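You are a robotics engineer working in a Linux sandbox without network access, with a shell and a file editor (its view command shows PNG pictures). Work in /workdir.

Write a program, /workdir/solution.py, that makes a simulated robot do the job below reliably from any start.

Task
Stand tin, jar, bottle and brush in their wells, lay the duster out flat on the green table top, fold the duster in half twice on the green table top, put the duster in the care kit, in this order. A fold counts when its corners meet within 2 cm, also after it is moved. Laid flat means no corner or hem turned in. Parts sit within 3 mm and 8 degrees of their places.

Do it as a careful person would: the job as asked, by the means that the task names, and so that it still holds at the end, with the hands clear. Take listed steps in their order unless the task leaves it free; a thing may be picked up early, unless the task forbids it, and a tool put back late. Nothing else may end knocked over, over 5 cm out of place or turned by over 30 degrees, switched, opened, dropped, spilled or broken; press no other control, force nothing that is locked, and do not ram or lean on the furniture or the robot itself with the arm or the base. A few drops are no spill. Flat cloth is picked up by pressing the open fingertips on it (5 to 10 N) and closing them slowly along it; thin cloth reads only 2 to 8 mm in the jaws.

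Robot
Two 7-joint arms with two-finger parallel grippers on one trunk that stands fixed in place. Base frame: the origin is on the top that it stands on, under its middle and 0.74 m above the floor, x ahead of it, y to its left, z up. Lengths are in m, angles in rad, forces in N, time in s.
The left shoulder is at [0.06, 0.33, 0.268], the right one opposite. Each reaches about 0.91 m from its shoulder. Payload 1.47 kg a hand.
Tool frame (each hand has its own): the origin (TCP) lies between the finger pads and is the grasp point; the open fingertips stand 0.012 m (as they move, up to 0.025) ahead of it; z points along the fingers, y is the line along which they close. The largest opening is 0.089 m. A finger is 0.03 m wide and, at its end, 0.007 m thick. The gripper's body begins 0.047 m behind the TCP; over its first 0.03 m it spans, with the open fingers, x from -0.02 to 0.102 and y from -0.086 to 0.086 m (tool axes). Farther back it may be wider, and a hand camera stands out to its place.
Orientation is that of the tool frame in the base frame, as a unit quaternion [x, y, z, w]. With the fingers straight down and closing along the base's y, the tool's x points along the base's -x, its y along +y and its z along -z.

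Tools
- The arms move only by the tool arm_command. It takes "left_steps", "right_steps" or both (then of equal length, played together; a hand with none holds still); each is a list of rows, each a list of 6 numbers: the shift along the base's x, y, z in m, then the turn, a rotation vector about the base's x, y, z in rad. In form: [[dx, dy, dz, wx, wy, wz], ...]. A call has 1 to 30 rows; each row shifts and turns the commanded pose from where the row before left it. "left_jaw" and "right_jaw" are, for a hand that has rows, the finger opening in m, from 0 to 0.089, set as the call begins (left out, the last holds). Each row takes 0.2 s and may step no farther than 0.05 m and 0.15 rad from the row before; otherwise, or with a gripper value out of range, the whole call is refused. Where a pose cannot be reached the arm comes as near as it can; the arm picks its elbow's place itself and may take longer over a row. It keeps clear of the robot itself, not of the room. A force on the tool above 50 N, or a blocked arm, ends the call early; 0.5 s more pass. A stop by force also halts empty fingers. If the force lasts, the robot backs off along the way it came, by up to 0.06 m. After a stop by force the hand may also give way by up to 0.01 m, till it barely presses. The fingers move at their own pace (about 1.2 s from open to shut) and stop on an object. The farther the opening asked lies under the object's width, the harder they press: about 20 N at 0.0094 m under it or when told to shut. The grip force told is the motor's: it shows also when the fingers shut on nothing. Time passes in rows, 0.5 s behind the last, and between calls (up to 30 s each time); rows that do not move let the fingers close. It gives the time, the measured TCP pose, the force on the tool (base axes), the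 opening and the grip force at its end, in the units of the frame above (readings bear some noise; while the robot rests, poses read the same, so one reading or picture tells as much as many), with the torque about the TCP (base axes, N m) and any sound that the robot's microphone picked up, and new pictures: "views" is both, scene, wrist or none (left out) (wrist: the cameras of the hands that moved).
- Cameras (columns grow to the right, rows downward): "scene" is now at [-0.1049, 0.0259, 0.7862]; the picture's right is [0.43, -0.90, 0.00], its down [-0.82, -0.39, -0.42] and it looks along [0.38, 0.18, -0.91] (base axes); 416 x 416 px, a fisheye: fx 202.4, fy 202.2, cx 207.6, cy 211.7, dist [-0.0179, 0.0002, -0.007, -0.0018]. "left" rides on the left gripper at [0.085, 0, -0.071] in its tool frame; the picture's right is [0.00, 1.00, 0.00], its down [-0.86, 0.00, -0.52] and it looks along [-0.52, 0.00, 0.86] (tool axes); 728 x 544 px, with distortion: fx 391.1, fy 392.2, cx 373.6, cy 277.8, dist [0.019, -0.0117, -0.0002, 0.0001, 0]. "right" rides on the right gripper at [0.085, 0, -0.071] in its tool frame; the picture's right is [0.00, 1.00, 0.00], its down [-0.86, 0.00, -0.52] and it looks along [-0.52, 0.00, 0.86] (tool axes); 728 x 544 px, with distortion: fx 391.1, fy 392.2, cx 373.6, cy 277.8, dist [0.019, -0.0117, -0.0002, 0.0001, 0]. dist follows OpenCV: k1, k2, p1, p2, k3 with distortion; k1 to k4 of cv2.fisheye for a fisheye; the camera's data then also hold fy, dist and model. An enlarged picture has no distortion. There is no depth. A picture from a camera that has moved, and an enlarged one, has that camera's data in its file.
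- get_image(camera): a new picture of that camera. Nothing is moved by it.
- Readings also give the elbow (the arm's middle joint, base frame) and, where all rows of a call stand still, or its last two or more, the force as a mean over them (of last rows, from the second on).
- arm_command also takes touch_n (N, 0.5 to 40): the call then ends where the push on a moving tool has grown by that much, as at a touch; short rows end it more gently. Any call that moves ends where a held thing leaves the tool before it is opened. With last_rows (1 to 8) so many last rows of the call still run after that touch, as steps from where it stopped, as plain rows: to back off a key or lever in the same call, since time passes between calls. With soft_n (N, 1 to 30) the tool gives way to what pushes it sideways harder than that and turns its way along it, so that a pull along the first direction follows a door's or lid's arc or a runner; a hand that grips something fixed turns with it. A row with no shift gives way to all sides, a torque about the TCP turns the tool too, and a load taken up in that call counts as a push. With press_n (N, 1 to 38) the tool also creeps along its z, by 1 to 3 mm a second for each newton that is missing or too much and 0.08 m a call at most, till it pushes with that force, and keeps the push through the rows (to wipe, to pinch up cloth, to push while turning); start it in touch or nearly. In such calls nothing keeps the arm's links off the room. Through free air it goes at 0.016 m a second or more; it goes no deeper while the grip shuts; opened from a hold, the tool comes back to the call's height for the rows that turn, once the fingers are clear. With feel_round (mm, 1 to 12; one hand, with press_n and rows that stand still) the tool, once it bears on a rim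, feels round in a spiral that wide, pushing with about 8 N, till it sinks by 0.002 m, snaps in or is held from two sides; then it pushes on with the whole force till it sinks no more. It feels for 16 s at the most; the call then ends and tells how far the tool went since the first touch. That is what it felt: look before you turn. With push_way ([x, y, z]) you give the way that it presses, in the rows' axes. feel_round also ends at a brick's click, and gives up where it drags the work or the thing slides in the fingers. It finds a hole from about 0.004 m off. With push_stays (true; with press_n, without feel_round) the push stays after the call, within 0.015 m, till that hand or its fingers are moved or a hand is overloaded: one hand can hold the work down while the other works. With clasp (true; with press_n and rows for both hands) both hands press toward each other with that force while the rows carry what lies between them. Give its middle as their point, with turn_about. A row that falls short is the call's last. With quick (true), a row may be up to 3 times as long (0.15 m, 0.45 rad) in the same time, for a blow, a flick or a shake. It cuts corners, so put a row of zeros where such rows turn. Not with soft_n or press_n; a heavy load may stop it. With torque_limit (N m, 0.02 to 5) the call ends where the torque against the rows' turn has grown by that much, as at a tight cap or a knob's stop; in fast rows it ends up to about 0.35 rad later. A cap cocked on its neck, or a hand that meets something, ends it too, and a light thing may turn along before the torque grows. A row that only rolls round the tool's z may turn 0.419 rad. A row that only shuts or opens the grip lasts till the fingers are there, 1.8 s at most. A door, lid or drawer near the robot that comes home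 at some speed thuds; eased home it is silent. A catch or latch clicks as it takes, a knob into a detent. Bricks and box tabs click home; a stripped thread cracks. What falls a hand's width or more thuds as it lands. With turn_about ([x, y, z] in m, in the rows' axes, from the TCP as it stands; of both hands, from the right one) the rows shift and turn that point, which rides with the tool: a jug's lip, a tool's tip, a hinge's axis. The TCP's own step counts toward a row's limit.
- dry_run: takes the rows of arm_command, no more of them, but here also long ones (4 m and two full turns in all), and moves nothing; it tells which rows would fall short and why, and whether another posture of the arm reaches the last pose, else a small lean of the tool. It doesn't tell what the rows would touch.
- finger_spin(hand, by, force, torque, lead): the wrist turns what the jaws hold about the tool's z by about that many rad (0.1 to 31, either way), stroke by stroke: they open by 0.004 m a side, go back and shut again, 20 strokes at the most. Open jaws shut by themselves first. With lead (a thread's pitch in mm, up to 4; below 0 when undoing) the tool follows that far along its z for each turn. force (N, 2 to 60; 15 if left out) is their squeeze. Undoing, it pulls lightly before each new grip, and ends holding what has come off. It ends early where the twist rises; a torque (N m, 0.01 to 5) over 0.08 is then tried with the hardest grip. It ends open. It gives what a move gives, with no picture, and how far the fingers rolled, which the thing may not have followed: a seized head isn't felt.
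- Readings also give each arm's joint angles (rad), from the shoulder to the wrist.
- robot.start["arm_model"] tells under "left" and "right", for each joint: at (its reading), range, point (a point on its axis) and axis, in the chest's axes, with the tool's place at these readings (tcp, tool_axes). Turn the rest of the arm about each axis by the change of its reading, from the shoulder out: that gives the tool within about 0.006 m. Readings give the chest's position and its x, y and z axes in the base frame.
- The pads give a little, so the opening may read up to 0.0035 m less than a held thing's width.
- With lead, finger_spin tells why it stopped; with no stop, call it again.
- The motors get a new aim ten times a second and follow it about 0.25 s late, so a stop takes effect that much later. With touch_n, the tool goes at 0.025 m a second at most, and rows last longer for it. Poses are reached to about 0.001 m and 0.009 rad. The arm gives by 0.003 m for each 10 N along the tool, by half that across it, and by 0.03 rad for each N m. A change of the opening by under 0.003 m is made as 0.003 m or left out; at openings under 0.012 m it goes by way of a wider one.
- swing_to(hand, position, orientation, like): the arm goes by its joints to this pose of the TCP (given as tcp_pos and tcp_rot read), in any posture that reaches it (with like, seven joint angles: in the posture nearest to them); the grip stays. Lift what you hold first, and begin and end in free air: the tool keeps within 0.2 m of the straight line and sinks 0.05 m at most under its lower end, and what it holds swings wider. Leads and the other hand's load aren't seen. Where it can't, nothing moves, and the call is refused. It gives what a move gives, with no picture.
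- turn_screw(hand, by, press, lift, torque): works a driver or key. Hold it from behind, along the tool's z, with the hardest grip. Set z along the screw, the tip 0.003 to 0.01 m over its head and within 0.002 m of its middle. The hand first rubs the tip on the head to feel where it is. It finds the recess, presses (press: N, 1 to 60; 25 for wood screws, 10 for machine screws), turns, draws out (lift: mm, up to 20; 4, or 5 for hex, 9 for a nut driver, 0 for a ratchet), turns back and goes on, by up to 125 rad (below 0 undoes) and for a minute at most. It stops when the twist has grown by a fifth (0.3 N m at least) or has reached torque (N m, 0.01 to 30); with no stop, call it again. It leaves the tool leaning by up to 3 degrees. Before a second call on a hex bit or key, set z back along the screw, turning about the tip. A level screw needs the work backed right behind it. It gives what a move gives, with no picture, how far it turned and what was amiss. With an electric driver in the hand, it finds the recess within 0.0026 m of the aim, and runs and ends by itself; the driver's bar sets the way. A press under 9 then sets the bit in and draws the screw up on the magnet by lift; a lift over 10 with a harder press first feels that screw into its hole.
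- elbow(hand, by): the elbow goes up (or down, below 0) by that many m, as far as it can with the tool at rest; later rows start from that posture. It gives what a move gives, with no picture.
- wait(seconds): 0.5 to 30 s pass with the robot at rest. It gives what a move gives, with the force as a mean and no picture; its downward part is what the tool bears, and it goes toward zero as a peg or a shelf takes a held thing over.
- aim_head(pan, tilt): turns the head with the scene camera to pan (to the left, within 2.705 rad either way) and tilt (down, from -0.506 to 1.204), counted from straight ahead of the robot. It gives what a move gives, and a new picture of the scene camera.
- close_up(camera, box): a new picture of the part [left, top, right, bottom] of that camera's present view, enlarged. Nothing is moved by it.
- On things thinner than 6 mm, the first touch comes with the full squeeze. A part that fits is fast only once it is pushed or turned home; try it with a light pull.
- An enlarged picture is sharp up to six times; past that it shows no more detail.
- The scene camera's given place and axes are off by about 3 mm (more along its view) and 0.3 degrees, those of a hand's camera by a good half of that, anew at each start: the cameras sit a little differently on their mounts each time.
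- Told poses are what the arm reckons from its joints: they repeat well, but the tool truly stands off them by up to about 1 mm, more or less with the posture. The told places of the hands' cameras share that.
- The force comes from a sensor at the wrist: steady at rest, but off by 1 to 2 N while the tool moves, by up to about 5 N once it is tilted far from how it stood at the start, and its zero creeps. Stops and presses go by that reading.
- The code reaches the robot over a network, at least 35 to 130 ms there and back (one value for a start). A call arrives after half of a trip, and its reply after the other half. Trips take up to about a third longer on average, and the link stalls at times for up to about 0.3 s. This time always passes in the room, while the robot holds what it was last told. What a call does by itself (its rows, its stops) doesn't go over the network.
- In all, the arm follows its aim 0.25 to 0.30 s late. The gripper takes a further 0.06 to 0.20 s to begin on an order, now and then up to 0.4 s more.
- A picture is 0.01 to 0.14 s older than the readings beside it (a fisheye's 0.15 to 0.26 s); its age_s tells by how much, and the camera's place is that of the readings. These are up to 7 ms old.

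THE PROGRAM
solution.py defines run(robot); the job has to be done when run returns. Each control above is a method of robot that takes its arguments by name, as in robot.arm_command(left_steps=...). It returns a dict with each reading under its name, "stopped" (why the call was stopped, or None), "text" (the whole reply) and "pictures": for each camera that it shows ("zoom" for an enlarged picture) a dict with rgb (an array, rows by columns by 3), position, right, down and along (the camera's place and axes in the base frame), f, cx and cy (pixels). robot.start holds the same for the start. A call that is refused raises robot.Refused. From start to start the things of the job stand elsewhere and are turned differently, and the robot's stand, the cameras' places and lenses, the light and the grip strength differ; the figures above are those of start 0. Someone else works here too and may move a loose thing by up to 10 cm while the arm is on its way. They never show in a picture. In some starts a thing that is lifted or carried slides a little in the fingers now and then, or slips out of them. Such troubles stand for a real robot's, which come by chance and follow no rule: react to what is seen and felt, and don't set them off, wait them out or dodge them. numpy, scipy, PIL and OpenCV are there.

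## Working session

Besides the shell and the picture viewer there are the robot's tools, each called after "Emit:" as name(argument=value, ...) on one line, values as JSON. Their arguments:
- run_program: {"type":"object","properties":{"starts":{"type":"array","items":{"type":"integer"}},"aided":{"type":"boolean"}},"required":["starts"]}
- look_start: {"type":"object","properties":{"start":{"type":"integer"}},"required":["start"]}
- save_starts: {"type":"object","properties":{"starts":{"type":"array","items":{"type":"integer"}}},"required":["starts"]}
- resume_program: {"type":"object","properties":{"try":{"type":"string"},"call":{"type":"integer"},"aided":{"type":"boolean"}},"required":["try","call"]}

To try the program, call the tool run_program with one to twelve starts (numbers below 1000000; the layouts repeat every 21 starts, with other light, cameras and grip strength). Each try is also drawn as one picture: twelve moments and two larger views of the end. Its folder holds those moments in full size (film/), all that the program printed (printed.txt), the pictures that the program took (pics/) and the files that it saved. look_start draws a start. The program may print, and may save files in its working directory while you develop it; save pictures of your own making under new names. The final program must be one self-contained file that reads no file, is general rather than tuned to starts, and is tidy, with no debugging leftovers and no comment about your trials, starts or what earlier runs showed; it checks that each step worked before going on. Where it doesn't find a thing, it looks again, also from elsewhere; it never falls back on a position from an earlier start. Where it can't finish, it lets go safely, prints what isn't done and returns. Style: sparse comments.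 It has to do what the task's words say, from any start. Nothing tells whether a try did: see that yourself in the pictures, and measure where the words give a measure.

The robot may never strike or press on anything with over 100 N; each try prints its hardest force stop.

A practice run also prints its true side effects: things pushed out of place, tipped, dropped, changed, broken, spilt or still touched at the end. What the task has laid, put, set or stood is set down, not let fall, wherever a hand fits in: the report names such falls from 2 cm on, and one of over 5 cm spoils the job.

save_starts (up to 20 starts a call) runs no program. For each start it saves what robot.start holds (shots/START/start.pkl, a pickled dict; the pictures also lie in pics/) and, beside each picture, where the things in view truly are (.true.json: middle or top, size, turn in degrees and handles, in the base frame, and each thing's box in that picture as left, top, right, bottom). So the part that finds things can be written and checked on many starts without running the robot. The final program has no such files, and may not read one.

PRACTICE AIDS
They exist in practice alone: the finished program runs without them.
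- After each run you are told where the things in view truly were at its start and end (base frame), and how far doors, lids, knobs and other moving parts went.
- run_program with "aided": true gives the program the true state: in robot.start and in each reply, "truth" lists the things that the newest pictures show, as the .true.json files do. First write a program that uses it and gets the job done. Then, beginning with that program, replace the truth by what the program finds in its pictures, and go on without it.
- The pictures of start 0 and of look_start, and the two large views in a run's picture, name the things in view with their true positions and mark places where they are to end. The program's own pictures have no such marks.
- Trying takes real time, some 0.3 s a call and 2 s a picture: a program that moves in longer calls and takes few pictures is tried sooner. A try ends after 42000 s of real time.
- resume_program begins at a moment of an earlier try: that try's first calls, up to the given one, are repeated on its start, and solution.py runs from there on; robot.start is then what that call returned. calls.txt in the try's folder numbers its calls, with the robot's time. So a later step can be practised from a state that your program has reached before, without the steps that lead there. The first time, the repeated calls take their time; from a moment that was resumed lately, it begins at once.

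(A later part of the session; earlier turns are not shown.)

View /workdir/viz/m.png

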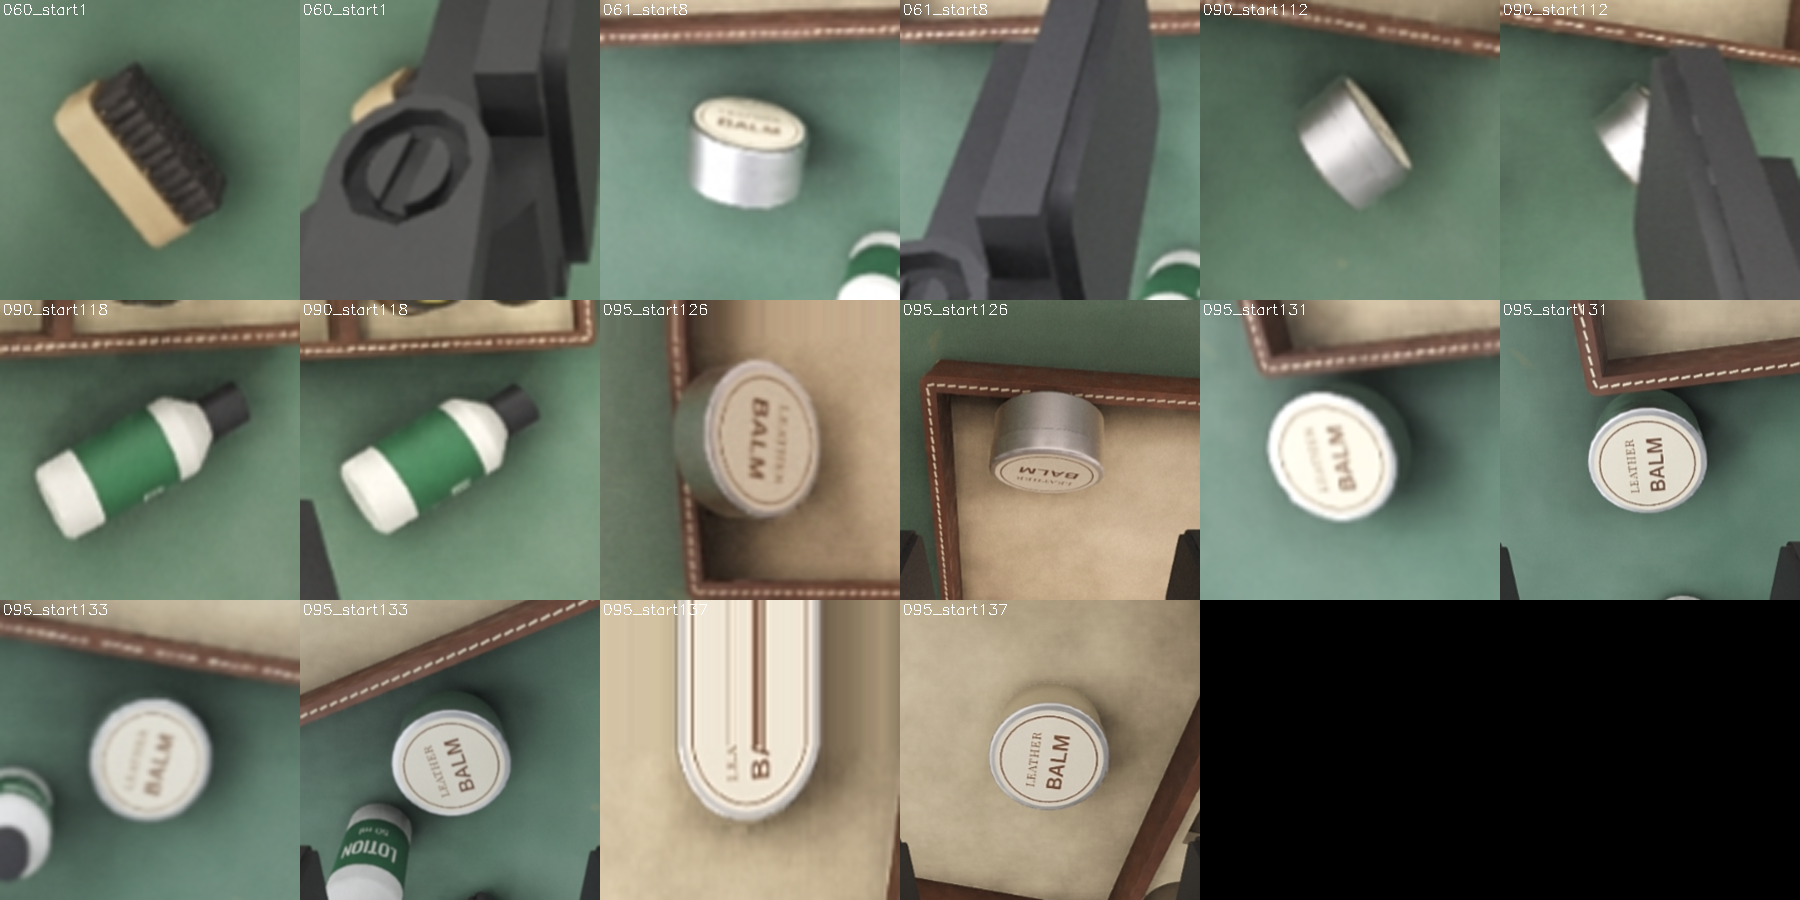

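```bash
cd /workdir; wc -l src/*.py; cat src/10_head.py src/20_arm.py src/30_rig.py
```

```text
   109 src/10_head.py
   142 src/20_arm.py
   280 src/30_rig.py
   173 src/40_view.py
   135 src/45_models.py
   155 src/50_lookout.py
   278 src/60_items.py
   166 src/65_outline.py
   262 src/70_hands.py
   271 src/80_flatten.py
   223 src/85_fold.py
     7 src/90_run.py
  2201 total
"""Pack a leather care kit: four things into their wells, then the duster laid flat, folded twice and put in."""
import contextlib
import copy
import functools
import itertools

import cv2
import numpy as np
from scipy import ndimage
from scipy.optimize import least_squares
from scipy.spatial.distance import cdist
from scipy.spatial.transform import Rotation

HANDS = ("left", "right")
UP = np.array([0.0, 0.0, 1.0])
STILL = [0.0] * 6


class Retry(Exception):
    """A step went wrong in a way that a new look may mend."""


class GiveUp(Exception):
    """The job cannot be finished."""


def other(hand):
    return "right" if hand == "left" else "left"


def wrap(angle):
    return (angle + np.pi) % (2 * np.pi) - np.pi


def norm(v):
    return float(np.linalg.norm(v))


def unit(v):
    return np.asarray(v, float) / (np.linalg.norm(v, axis=-1, keepdims=True) + 1e-12)


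def heading(angle):
    return np.array([np.cos(angle), np.sin(angle)])


def angle_of(v):
    return float(np.arctan2(v[1], v[0]))


def perp(v):
    v = np.asarray(v)
    return np.stack([-v[..., 1], v[..., 0]], -1)


def cross2(a, b):
    return a[..., 0] * b[..., 1] - a[..., 1] * b[..., 0]


def at(xy, z):
    xy = np.asarray(xy, float)[..., :2]
    return np.concatenate([xy, np.broadcast_to(z, xy.shape[:-1])[..., None]], -1)


def turned(rotvec):
    return cv2.Rodrigues(np.asarray(rotvec, float))[0]


def rotvec_of(R):
    return Rotation.from_matrix(R).as_rotvec()


def placed(points, pose):
    """Points of a thing's own frame, for the thing at pose (x, y, yaw)."""
    points = np.array(points, float)
    points[..., :2] = points[..., :1] * heading(pose[2]) + points[..., 1:2] * perp(heading(pose[2])) + pose[:2]
    return points


def local(points, pose):
    d = np.asarray(points, float)[..., :2] - pose[:2]
    return np.stack([d @ heading(pose[2]), d @ perp(heading(pose[2]))], -1)


def down(yaw, pitch=0.0):
    """Fingers down, the camera's side toward yaw; pitch tips the fingers toward that side."""
    return turned(yaw * UP) @ turned([0, -pitch, 0]) @ np.diag([1.0, -1.0, -1.0])


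def upright(xy, yaw=0.0, z=0.0):
    return at(xy, z), turned(yaw * UP)


def lean(R):
    return float(np.arccos(np.clip(abs(R[2, 2]), 0, 1)))


def compose(a, b):
    return a[0] + a[1] @ b[0], a[1] @ b[1]


def inverse(a):
    return -a[1].T @ a[0], a[1].T


def tip_length(opening):
    return np.sqrt(0.055 ** 2 - (opening / 2 - 0.009) ** 2) - 0.03


# ---------------------------------------------------------------- arms and clearance

def beads(*bars):
    """Spheres (x, y, z, radius) along bars given as (start, end, radius, count)."""
    return np.vstack([np.c_[np.linspace(a, b, n), np.full(n, r)] for a, b, r, n in bars])


def hand_spheres(p, R, opening):
    w, tip = opening / 2, tip_length(opening)
    bars = [((0.045, 0, -0.095), (0.075, 0, -0.078), 0.01, 3), ((0.086, 0, -0.066), (0.086, 0, -0.066), 0.021, 1),
            ((0, -0.02, -0.105), (0, 0.02, -0.105), 0.04, 2)]
    for s in (-1, 1):
        bars += [((-0.011, s * (w + 0.003), tip - 0.004), (0.011, s * (w + 0.003), tip - 0.004), 0.004, 4),
                 ((-0.008, s * (w + 0.006), tip - 0.02), (0.008, s * (w + 0.006), tip - 0.02), 0.008, 2),
                 ((0, s * (w + 0.012), tip - 0.04), (0, s * (w + 0.024), tip - 0.064), 0.015, 3),
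                 ((0, s * (w / 2 + 0.044), -0.068), (0, s * 0.045, -0.09), 0.018, 2)]
    s = beads(*bars)
    s[:, :3] = s[:, :3] @ R.T + p
    return s


TRUNK = beads(((0, 0, 0.03), (0, 0, 0.09), 0.05, 3), ((0.04, 0, 0.12), (0.04, 0, 0.12), 0.035, 1),
              ((-0.005, 0, 0.13), (-0.11, 0, 0.76), 0.028, 18))
ARM_BEADS = 27
LENS = np.array([0.085, 0.0, -0.071])


def gap(a, b):
    return float((cdist(a[:, :3], b[:, :3]) - a[:, 3:] - b[:, 3]).min()) if len(a) and len(b) else 1.0


class Arm:
    def __init__(self, model, chest):
        self.q0, self.limits = np.array(model["at"]), np.array(model["range"])
        self.points, self.axes = np.array(model["point"]) + chest, unit(model["axis"])
        self.tcp = np.array(model["tcp"]) + chest
        self.tool = Rotation.from_matrix(np.array(model["tool_axes"]).T).as_matrix()
        self.shoulder = self.points[1]
        self.side = np.sign(self.shoulder[1])

    def fk(self, q):
        R, t, P, A = np.eye(3), np.zeros(3), np.empty((7, 3)), np.empty((7, 3))
        for i in range(7):
            P[i], A[i] = R @ self.points[i] + t, R @ self.axes[i]
            R = R @ turned(self.axes[i] * (q[i] - self.q0[i]))
            t = P[i] - R @ self.points[i]
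        return R @ self.tcp + t, R @ self.tool, P, A

    def bearing(self, p):
        return angle_of(np.asarray(p)[:2] - self.shoulder[:2])

    def reach(self, p):
        return norm(np.asarray(p)[:2] - self.shoulder[:2])

    def converge(self, q, p, R, swivel=None, rounds=6):
        """Least joint motion from q to the pose; with swivel, the elbow leans that far toward the trunk."""
        for _ in range(rounds):
            p0, R0, P, A = self.fk(q)
            J = np.vstack([np.cross(A, p0 - P).T, 0.3 * A.T])
            e = np.r_[p - p0, 0.3 * cv2.Rodrigues(R @ R0.T)[0].ravel()]
            if swivel is not None:
                ahead = unit(P[5] - P[1])
                normal = turned(self.side * swivel * ahead) @ unit(np.cross(UP, ahead))
                J = np.vstack([J, 0.3 * (np.cross(A, P[3] - P) @ normal) * (np.arange(7) < 3)])
                e = np.r_[e, -0.2 * normal @ (P[3] - P[1])]
            if norm(e) < 3e-4:
                return q
            dq = J.T @ np.linalg.solve(J @ J.T + 1e-5 * np.eye(len(e)), e)
            q = q + dq * min(1.0, 0.4 / np.abs(dq).max())
        return None

    def posture(self, p, R, swivel):
        """Elbow-up joint angles for a pose, or None."""
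        wrist = p - 0.247 * R[:, 2]
        far = np.clip(self.reach(wrist) / 0.65, 0, 1)
        q = np.array([-self.side * self.bearing(wrist), 1.6 * far ** 2 - 0.7, 0.0, 2.9 - 1.7 * far, 0.0, 1.0, 0.0])
        q[6] = rotvec_of(self.fk(q)[1].T @ R)[2] * np.sign(self.axes[6] @ self.tool[:, 2])
        q = self.converge(q, p, R, swivel, 30)
        if q is None:
            return None
        q = np.r_[wrap(q[:3]), q[3], wrap(q[4]), q[5], wrap(q[6])]
        flipped = np.r_[wrap(q[0] + np.pi), -q[1], wrap(q[2] + np.pi), q[3:]]
        return min((q, flipped), key=lambda v: abs(v[0]) + abs(v[2]))

    def swivel(self, q):
        P = self.fk(q)[2]
        ahead = unit(P[5] - P[1])
        aside = unit(np.cross(UP, ahead))
        return self.side * np.arctan2((P[1] - P[3]) @ aside, (P[3] - P[1]) @ np.cross(ahead, aside))

    def tucked(self, q):
        """The left elbow can swing out to the wall or in to the trunk: a posture nearer the middle, or None."""
        swivel = self.swivel(q) if self.side > 0 else 0.0
        if abs(q[1]) < 0.4 and swivel > (0.15 if q[3] < 2.85 else 0.35):
            return self.converge(q, *self.fk(q)[:2], swivel + 0.2 + 0.7 * (0.4 - abs(q[1])), 20)
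        if swivel > 0.7 and gap(self.spheres(q, 0.0)[0][5:], TRUNK) < 0.052:
            return self.converge(q, *self.fk(q)[:2], swivel - 0.18, 20)

    def advance(self, q, p, R):
        tucked = self.tucked(q)
        return self.converge(q if tucked is None else tucked, p, R)

    def slack(self, q):
        return float(min((q - self.limits[:, 0]).min(), (self.limits[:, 1] - q).min(), q[3] - 0.5, 3.13 - q[3]))

    def spheres(self, q, opening):
        """Spheres of the upper arm, of the forearm and of the hand."""
        p, R, P, A = self.fk(q)
        S, E, W = P[1], P[3], P[5]
        up, fore = unit(P[2] - S), A[4] * np.sign(A[4] @ (W - E))
        s, e, bend = -0.095 * self.side * A[1], 0.095 * self.side * A[3], W - 0.26 * fore
        upper = beads((at(S, 0.04), S, 0.048, 6), (S + s, S + s + 0.11 * up, 0.046, 3),
                      (S + 0.13 * up, E, 0.048, 4), (E + e / 2, E + e, 0.046, 2))
        lower = beads((bend + e, bend, 0.045, 3), (W - 0.2 * fore, W, 0.044, 5),
                      (P[6] - 0.09 * R[:, 2], P[6] + 0.02 * R[:, 2], 0.041, 4))
        return upper, lower, hand_spheres(p, R, opening)


def line(start, *stops, step=0.04, turn=0.13, long_way=False, least=1):
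    """Poses along straight legs, without the start; long_way turns the other way about the vertical."""
    poses, (p0, R0) = [], start
    for p, R in stops:
        yaw = wrap(angle_of(R[:, 1]) - angle_of(R0[:, 1]))
        if long_way and abs(yaw) > 0.5:
            yaw -= 2 * np.pi * np.sign(yaw)
        rest = rotvec_of(turned(-yaw * UP) @ R @ R0.T)
        n = int(max(least, np.ceil(norm(p - p0) / step), np.ceil((np.hypot(yaw, norm(rest)) + abs(rest[2])) / turn)))
        poses += [(p0 + (p - p0) * t, turned(yaw * t * UP) @ turned(rest * t) @ R0) for t in np.arange(1, n + 1) / n]
        p0, R0 = p, R
    return poses


def together(start, *stops, **pace):
    """Paths of equal length for the hands of these {hand: pose} stops."""
    paths = {hand: [] for hand in start}
    for a, b in zip((start,) + stops, stops):
        count = max(len(line(a[hand], b[hand], **pace)) for hand in start)
        for hand in start:
            paths[hand] += line(a[hand], b[hand], least=count, **pace)
    return paths


KIT_HALF, KIT_TOP = np.array([0.1525, 0.102]), 0.03
TRAY, TRAY_HALF, TRAY_FLOOR = np.array([0.0505, 0.0]), np.array([0.095, 0.095]), 0.005
INSERT, INSERT_HALF, INSERT_TOP = np.array([-0.0985, 0.0]), np.array([0.047, 0.095]), 0.024
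WELL_FLOOR, WELL_PLAY = 0.012, 0.00075


class Rig:
    """The robot, with what is known of the room and moves that keep clear of it."""

    def __init__(self, robot):
        self.robot, self.state = robot, dict(robot.start)
        chest = np.array(self.state["chest position"])
        self.arms = {h: Arm(self.state["arm_model"][h], chest) for h in HANDS}
        self.aims = {hand: self.pose(hand) for hand in HANDS}
        self.table, self.edges = None, []
        self.kit, self.berth, self.leeway = None, 0.0, 0.0
        self.things = {}

    def call(self, name, **arguments):
        reply = getattr(self.robot, name)(**arguments)
        self.state.update(reply)
        if "clock" in reply:
            for hand in HANDS:
                self.follow(hand, reply.get("stopped") or "press_n" in arguments)
        if "passed its limit" in reply["text"]:
            hand = "left" if "(left hand)" in reply["text"] else "right"
            self.things[f"bump {len(self.things)}"] = hand_spheres(*self.pose(hand), self.opening(hand))
            raise Retry(f"the {hand} hand met something")
        if "was blocked" in reply["text"]:
            raise Retry("an arm was blocked")
        return reply

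    def follow(self, hand, lost):
        """Rows add to the commanded pose, and the readings scatter round it: keep a mean."""
        (p, R), (now, S) = self.aims[hand], self.pose(hand)
        turn = rotvec_of(S @ R.T)
        share = 1.0 if lost or norm(now - p) > 0.0025 or norm(turn) > 0.02 else 0.25
        self.aims[hand] = p + share * (now - p), turned(share * turn) @ R

    def pose(self, hand):
        return np.array(self.state[hand + "_tcp_pos"]), Rotation.from_quat(self.state[hand + "_tcp_rot"]).as_matrix()

    def joints(self, hand):
        return np.array(self.state[hand + "_joint angles"])

    def opening(self, hand):
        return self.state[hand + "_opening"]

    def force(self, hand):
        return np.array(self.state[hand + "_contact_force"])

    @property
    def edge(self):
        """Where the table top ends, ahead."""
        return np.median(self.edges[-3:]) if self.edges else self.table[1] + 0.004

    def ground(self, s):
        """Height of what lies under each sphere."""
        if self.kit is None:
            return np.zeros(len(s))
        where, r = local(s, self.kit), s[:, 3:]
        height = np.where((np.abs(where) < KIT_HALF + r + self.berth).all(1), KIT_TOP, 0.0)
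        height[(np.abs(where - TRAY) < TRAY_HALF - r).all(1)] = TRAY_FLOOR
        height[(np.abs(where - INSERT) < INSERT_HALF - r).all(1)] = INSERT_TOP
        return np.where(s[:, 0] - s[:, 3] > self.edge, -0.1, height)

    def room(self, hand, q, opening, partner=None, ignore=None):
        """Spare clearance of a posture, below zero where it is too near to anything."""
        arm = self.arms[hand]
        upper, lower, tool = arm.spheres(q, opening)
        if partner is None:
            partner = self.body(other(hand))
        moving = np.vstack([upper[5:], lower, tool])
        things = [s for name, s in self.things.items() if name != ignore]
        wide = min(self.table[3] - 0.005 - (moving[:, 1] + moving[:, 3]).max(),
                   gap(moving, TRUNK) - 0.015, gap(upper[5:], TRUNK) - 0.032, gap(moving, partner) - 0.01,
                   gap(tool, partner[:ARM_BEADS]) - 0.035, gap(moving[:-len(tool)], partner[ARM_BEADS:]) - 0.035,
                   gap(np.vstack([lower[3:], tool]), upper[:9]) - 0.01)
        return min(wide + self.leeway, (arm.slack(q) - 0.04) / 10,
                   (tool[:, :2] - tool[:, 3:] - [-0.06, min(self.table[2], -0.4) - 0.11]).min(),
                   self.table[1] + 0.18 - (tool[:, 0] + tool[:, 3]).max(),
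                   gap(tool, np.vstack(things)) - 0.004 if things else 1.0,
                   (tool[:, 2] - tool[:, 3] * 0.9 - self.ground(tool)).min() + 0.002,
                   (lower[:, 2] - lower[:, 3] - self.ground(lower)).min() - 0.025)

    def body(self, hand, q=None, opening=None):
        return np.vstack(self.arms[hand].spheres(self.joints(hand) if q is None else q,
                                                 self.opening(hand) if opening is None else opening))

    def trace(self, hand, q, poses, opening, partner=None, ignore=None):
        """The postures along a path, or None if one is out of reach or too near to something."""
        partner = self.body(other(hand)) if partner is None else partner
        floor, postures = min(0.0, self.room(hand, q, opening, partner, ignore) - 0.001), []
        for p, R in poses:
            q = self.arms[hand].advance(q, p, R)
            if q is None or self.room(hand, q, opening, partner, ignore) < floor:
                return None
            postures.append(q)
        return postures

    def trace_both(self, paths, start=None, opening=None, strict=False, give=0.0):
        """The postures at the end of paths played together, or None."""
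        def room():
            return min(self.room(hand, q[hand], opening or self.opening(hand), self.body(other(hand), q[other(hand)], opening))
                       for hand in paths)

        q = {hand: self.joints(hand) for hand in HANDS} | (start or {})
        floor = 0.0 if strict else min(-give, room() - 0.001)
        for poses in zip(*paths.values()):
            for hand, pose in zip(paths, poses):
                q[hand] = self.arms[hand].advance(q[hand], *pose)
                if q[hand] is None:
                    return None
            if room() < floor:
                return None
        return q

    def postures(self, hand, p, R, opening, partner=None, ignore=None):
        for swivel in (0.8, 1.0, 0.55, 0.3, 0.0, -0.3) if hand == "left" else (0.0, -0.35, 0.35, -0.7, 0.7):
            q = self.arms[hand].posture(p, R, swivel)
            if q is None:
                return
            if self.room(hand, q, opening, partner, ignore) >= 0:
                yield q

    def set_elbow(self, hand, q):
        now, wanted = (self.arms[hand].fk(v)[2][3, 2] for v in (self.joints(hand), q))
        self.call("elbow", hand=hand, by=float(wanted - now))

    def rows_ahead(self, path):
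        """Tuck the left elbow in if need be; gives how many poses of its path it can follow before it needs that again."""
        arm, q = self.arms["left"], self.joints("left")
        tucked = arm.tucked(q)
        if tucked is not None and self.room("left", tucked, self.opening("left")) > -0.01:
            self.set_elbow("left", tucked)
            q = self.joints("left")
        limit, slack = max(self.table[3], self.leftmost(q) + 0.002), min(-0.01, arm.slack(q) - 0.02)
        for count, pose in enumerate(path, 1):
            q = arm.converge(q, *pose)
            if q is None or self.leftmost(q) > limit or arm.slack(q) < slack:
                if count == 1:
                    raise Retry("the left arm could meet the wall")
                return count - 1
            if arm.tucked(q) is not None:
                return count
        return len(path)

    def leftmost(self, q):
        spheres = self.body("left", q)[5:ARM_BEADS]
        return (spheres[:, 1] + spheres[:, 3]).max()

    def glide(self, paths, jaws=None, **options):
        """Follow poses with one hand or both; the paths are of equal length."""
        stops = [dict(zip(paths, poses)) for poses in zip(*paths.values())]
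        paths = together({hand: self.aims[hand] for hand in paths}, *stops, step=0.049, turn=0.148)
        while True:
            count = self.rows_ahead(paths["left"][:30]) if "left" in paths else 30
            arguments = {hand + "_jaw": float(w) for hand, w in (jaws or {}).items()}
            for hand, path in paths.items():
                chain = [self.aims[hand]] + path[:count]
                rows = np.array([np.r_[b[0] - a[0], rotvec_of(b[1] @ a[1].T)] for a, b in zip(chain, chain[1:])])
                rows[0] /= max(1.0, norm(rows[0, :3]) / 0.0495, norm(rows[0, 3:]) / 0.149)
                arguments[hand + "_steps"], self.aims[hand] = rows.tolist(), chain[-1]
            reply = self.call("arm_command", **arguments, **options)
            paths, jaws = {hand: path[count:] for hand, path in paths.items()}, None
            if reply["stopped"] or not all(paths.values()):
                return reply

    def move(self, hand, p, R=None, step=0.04, jaw=None, **options):
        start = self.aims[hand]
        path = line(start, (np.asarray(p, float), start[1] if R is None else R), step=step)
        return self.glide({hand: path}, None if jaw is None else {hand: jaw}, **options)

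    def shift(self, hand, by, **options):
        return self.move(hand, self.aims[hand][0] + by, **options)

    def set_jaws(self, jaws, rows=1, **options):
        arguments = {hand + "_steps": [STILL] * rows for hand in jaws}
        return self.call("arm_command", **arguments, **{hand + "_jaw": float(w) for hand, w in jaws.items()}, **options)

    def arrived(self, hand, p, R, within=0.006):
        now = self.pose(hand)
        return norm(now[0] - p) < within and norm(rotvec_of(now[1] @ R.T)) < 0.06

    def eased(self, leeway, function, *arguments):
        """Call a function with this much less clearance asked for."""
        self.leeway += leeway
        try:
            return function(*arguments)
        finally:
            self.leeway -= leeway

    def travel(self, hand, p, R, jaw=None, suits=lambda q: True):
        """Take an empty hand to a pose, in a posture that suits what is to follow. False if there is no way."""
        def go(*goal):
            return self.go_straight(hand, *goal) or self.go_by_joints(hand, *goal)

        def squeeze(*goal):
            return self.eased(0.01, go, *goal)

        arm, goal = self.arms[hand], (np.asarray(p, float), R, jaw, suits)
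        if go(*goal):
            return True
        if not any(suits(q) for q in self.postures(hand, *goal[:2], jaw or self.opening(hand))):
            return False
        hubs = [(at(arm.shoulder[:2] + 0.36 * heading(way), 0.25), down(way)) for way in (arm.bearing(p), -0.2 * arm.side)]
        return (self.get_clear(hand) and go(*goal) or any(go(*hub) and go(*goal) for hub in hubs)
                or squeeze(*goal) or any(squeeze(*hub) and squeeze(*goal) for hub in hubs))

    def get_clear(self, hand):
        """Ease a cramped arm away from what it is near, by small moves. False if none was needed or found."""
        def room(q):
            return -1.0 if q is None else self.room(hand, q, self.opening(hand)) + 0.002 * min(arm.slack(q), 0.4)

        arm, moved = self.arms[hand], False
        for _ in range(6):
            (p, R), q = self.aims[hand], self.joints(hand)
            steps = [(p + 0.02 * unit(way), R) for way in itertools.product((-1, 0, 1), (-1, 0, 1), (0, 1)) if any(way)]
            step = max(steps + [(p, turned(yaw * UP) @ R) for yaw in (-0.25, 0.25)],
                       key=lambda pose: room(arm.converge(q, *pose)) + 0.05 * pose[0][2])
            raised = arm.converge(q, p, R, arm.swivel(q) - np.clip(arm.swivel(q), -0.2, 0.2), 20) if abs(arm.swivel(q)) > 0.35 else q
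            gains = [room(v) - room(q) for v in (arm.converge(q, *step), raised)]
            if room(q) > 0.02 or max(gains) < 0.001:
                break
            moved = True
            if gains[0] > gains[1]:
                self.move(hand, *step)
            else:
                self.set_elbow(hand, raised)
        return moved

    def go_straight(self, hand, p, R, jaw=None, suits=lambda q: True):
        start, opening = self.pose(hand), max(self.opening(hand), jaw or 0.0)
        near = norm(start[0][:2] - p[:2]) < 0.03 and norm(rotvec_of(R @ start[1].T)) < 0.4
        for level, long_way in itertools.product((0.0,) * near + (0.14, 0.22), (False, True)):
            top = max(level, min(start[0][2], p[2]))
            stops = [(at(start[0], top), start[1])] * bool(start[0][2] < top - 0.005)
            stops += [(at(p, top), R)] * bool(p[2] < top - 0.005)
            path = line(start, *stops, (p, R), long_way=long_way)
            postures = self.trace(hand, self.joints(hand), path, opening)
            if postures and self.room(hand, postures[-1], jaw or opening) >= 0 and suits(postures[-1]):
                self.glide({hand: path}, None if jaw is None else {hand: jaw})
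                return self.arrived(hand, p, R) and self.eased(0.004, suits, self.joints(hand))
        return False

    def go_by_joints(self, hand, p, R, jaw=None, suits=lambda q: True):
        opening = jaw or self.opening(hand)
        for level in (0.17, 0.24, 0.32):
            top = (at(p, max(p[2], level)), R)
            descent = line(top, (p, R))
            for q in self.postures(hand, *top, opening):
                postures = self.trace(hand, q, descent, opening)
                if postures and suits(postures[-1]) and self.swing(hand, q, *top, level):
                    if self.trace(hand, self.joints(hand), descent, opening):
                        self.move(hand, p, R, jaw=jaw)
                        return self.arrived(hand, p, R) and self.eased(0.004, suits, self.joints(hand))
        return False

    def swing(self, hand, goal, p, R, level):
        start, opening, partner = self.pose(hand), self.opening(hand), self.body(other(hand))
        rise = line(start, (at(start[0], max(start[0][2], level)), start[1]))
        postures = self.trace(hand, self.joints(hand), rise, opening)
        if not postures:
            return False
        q, arm = postures[-1], self.arms[hand]
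        floor = min(0.0, self.room(hand, q, opening) - 0.002)
        for t in np.linspace(0, 1, 14):
            between = q + t * (goal - q)
            if self.room(hand, between, opening, partner) < floor or arm.fk(between)[0][2] < 0.13:
                return False
        if start[0][2] < level - 0.005:
            self.glide({hand: rise})
        try:
            self.call("swing_to", hand=hand, position=p.tolist(), like=goal.tolist(),
                      orientation=Rotation.from_matrix(R).as_quat().tolist())
        except self.robot.Refused:
            return False
        return self.arrived(hand, p, R)
```

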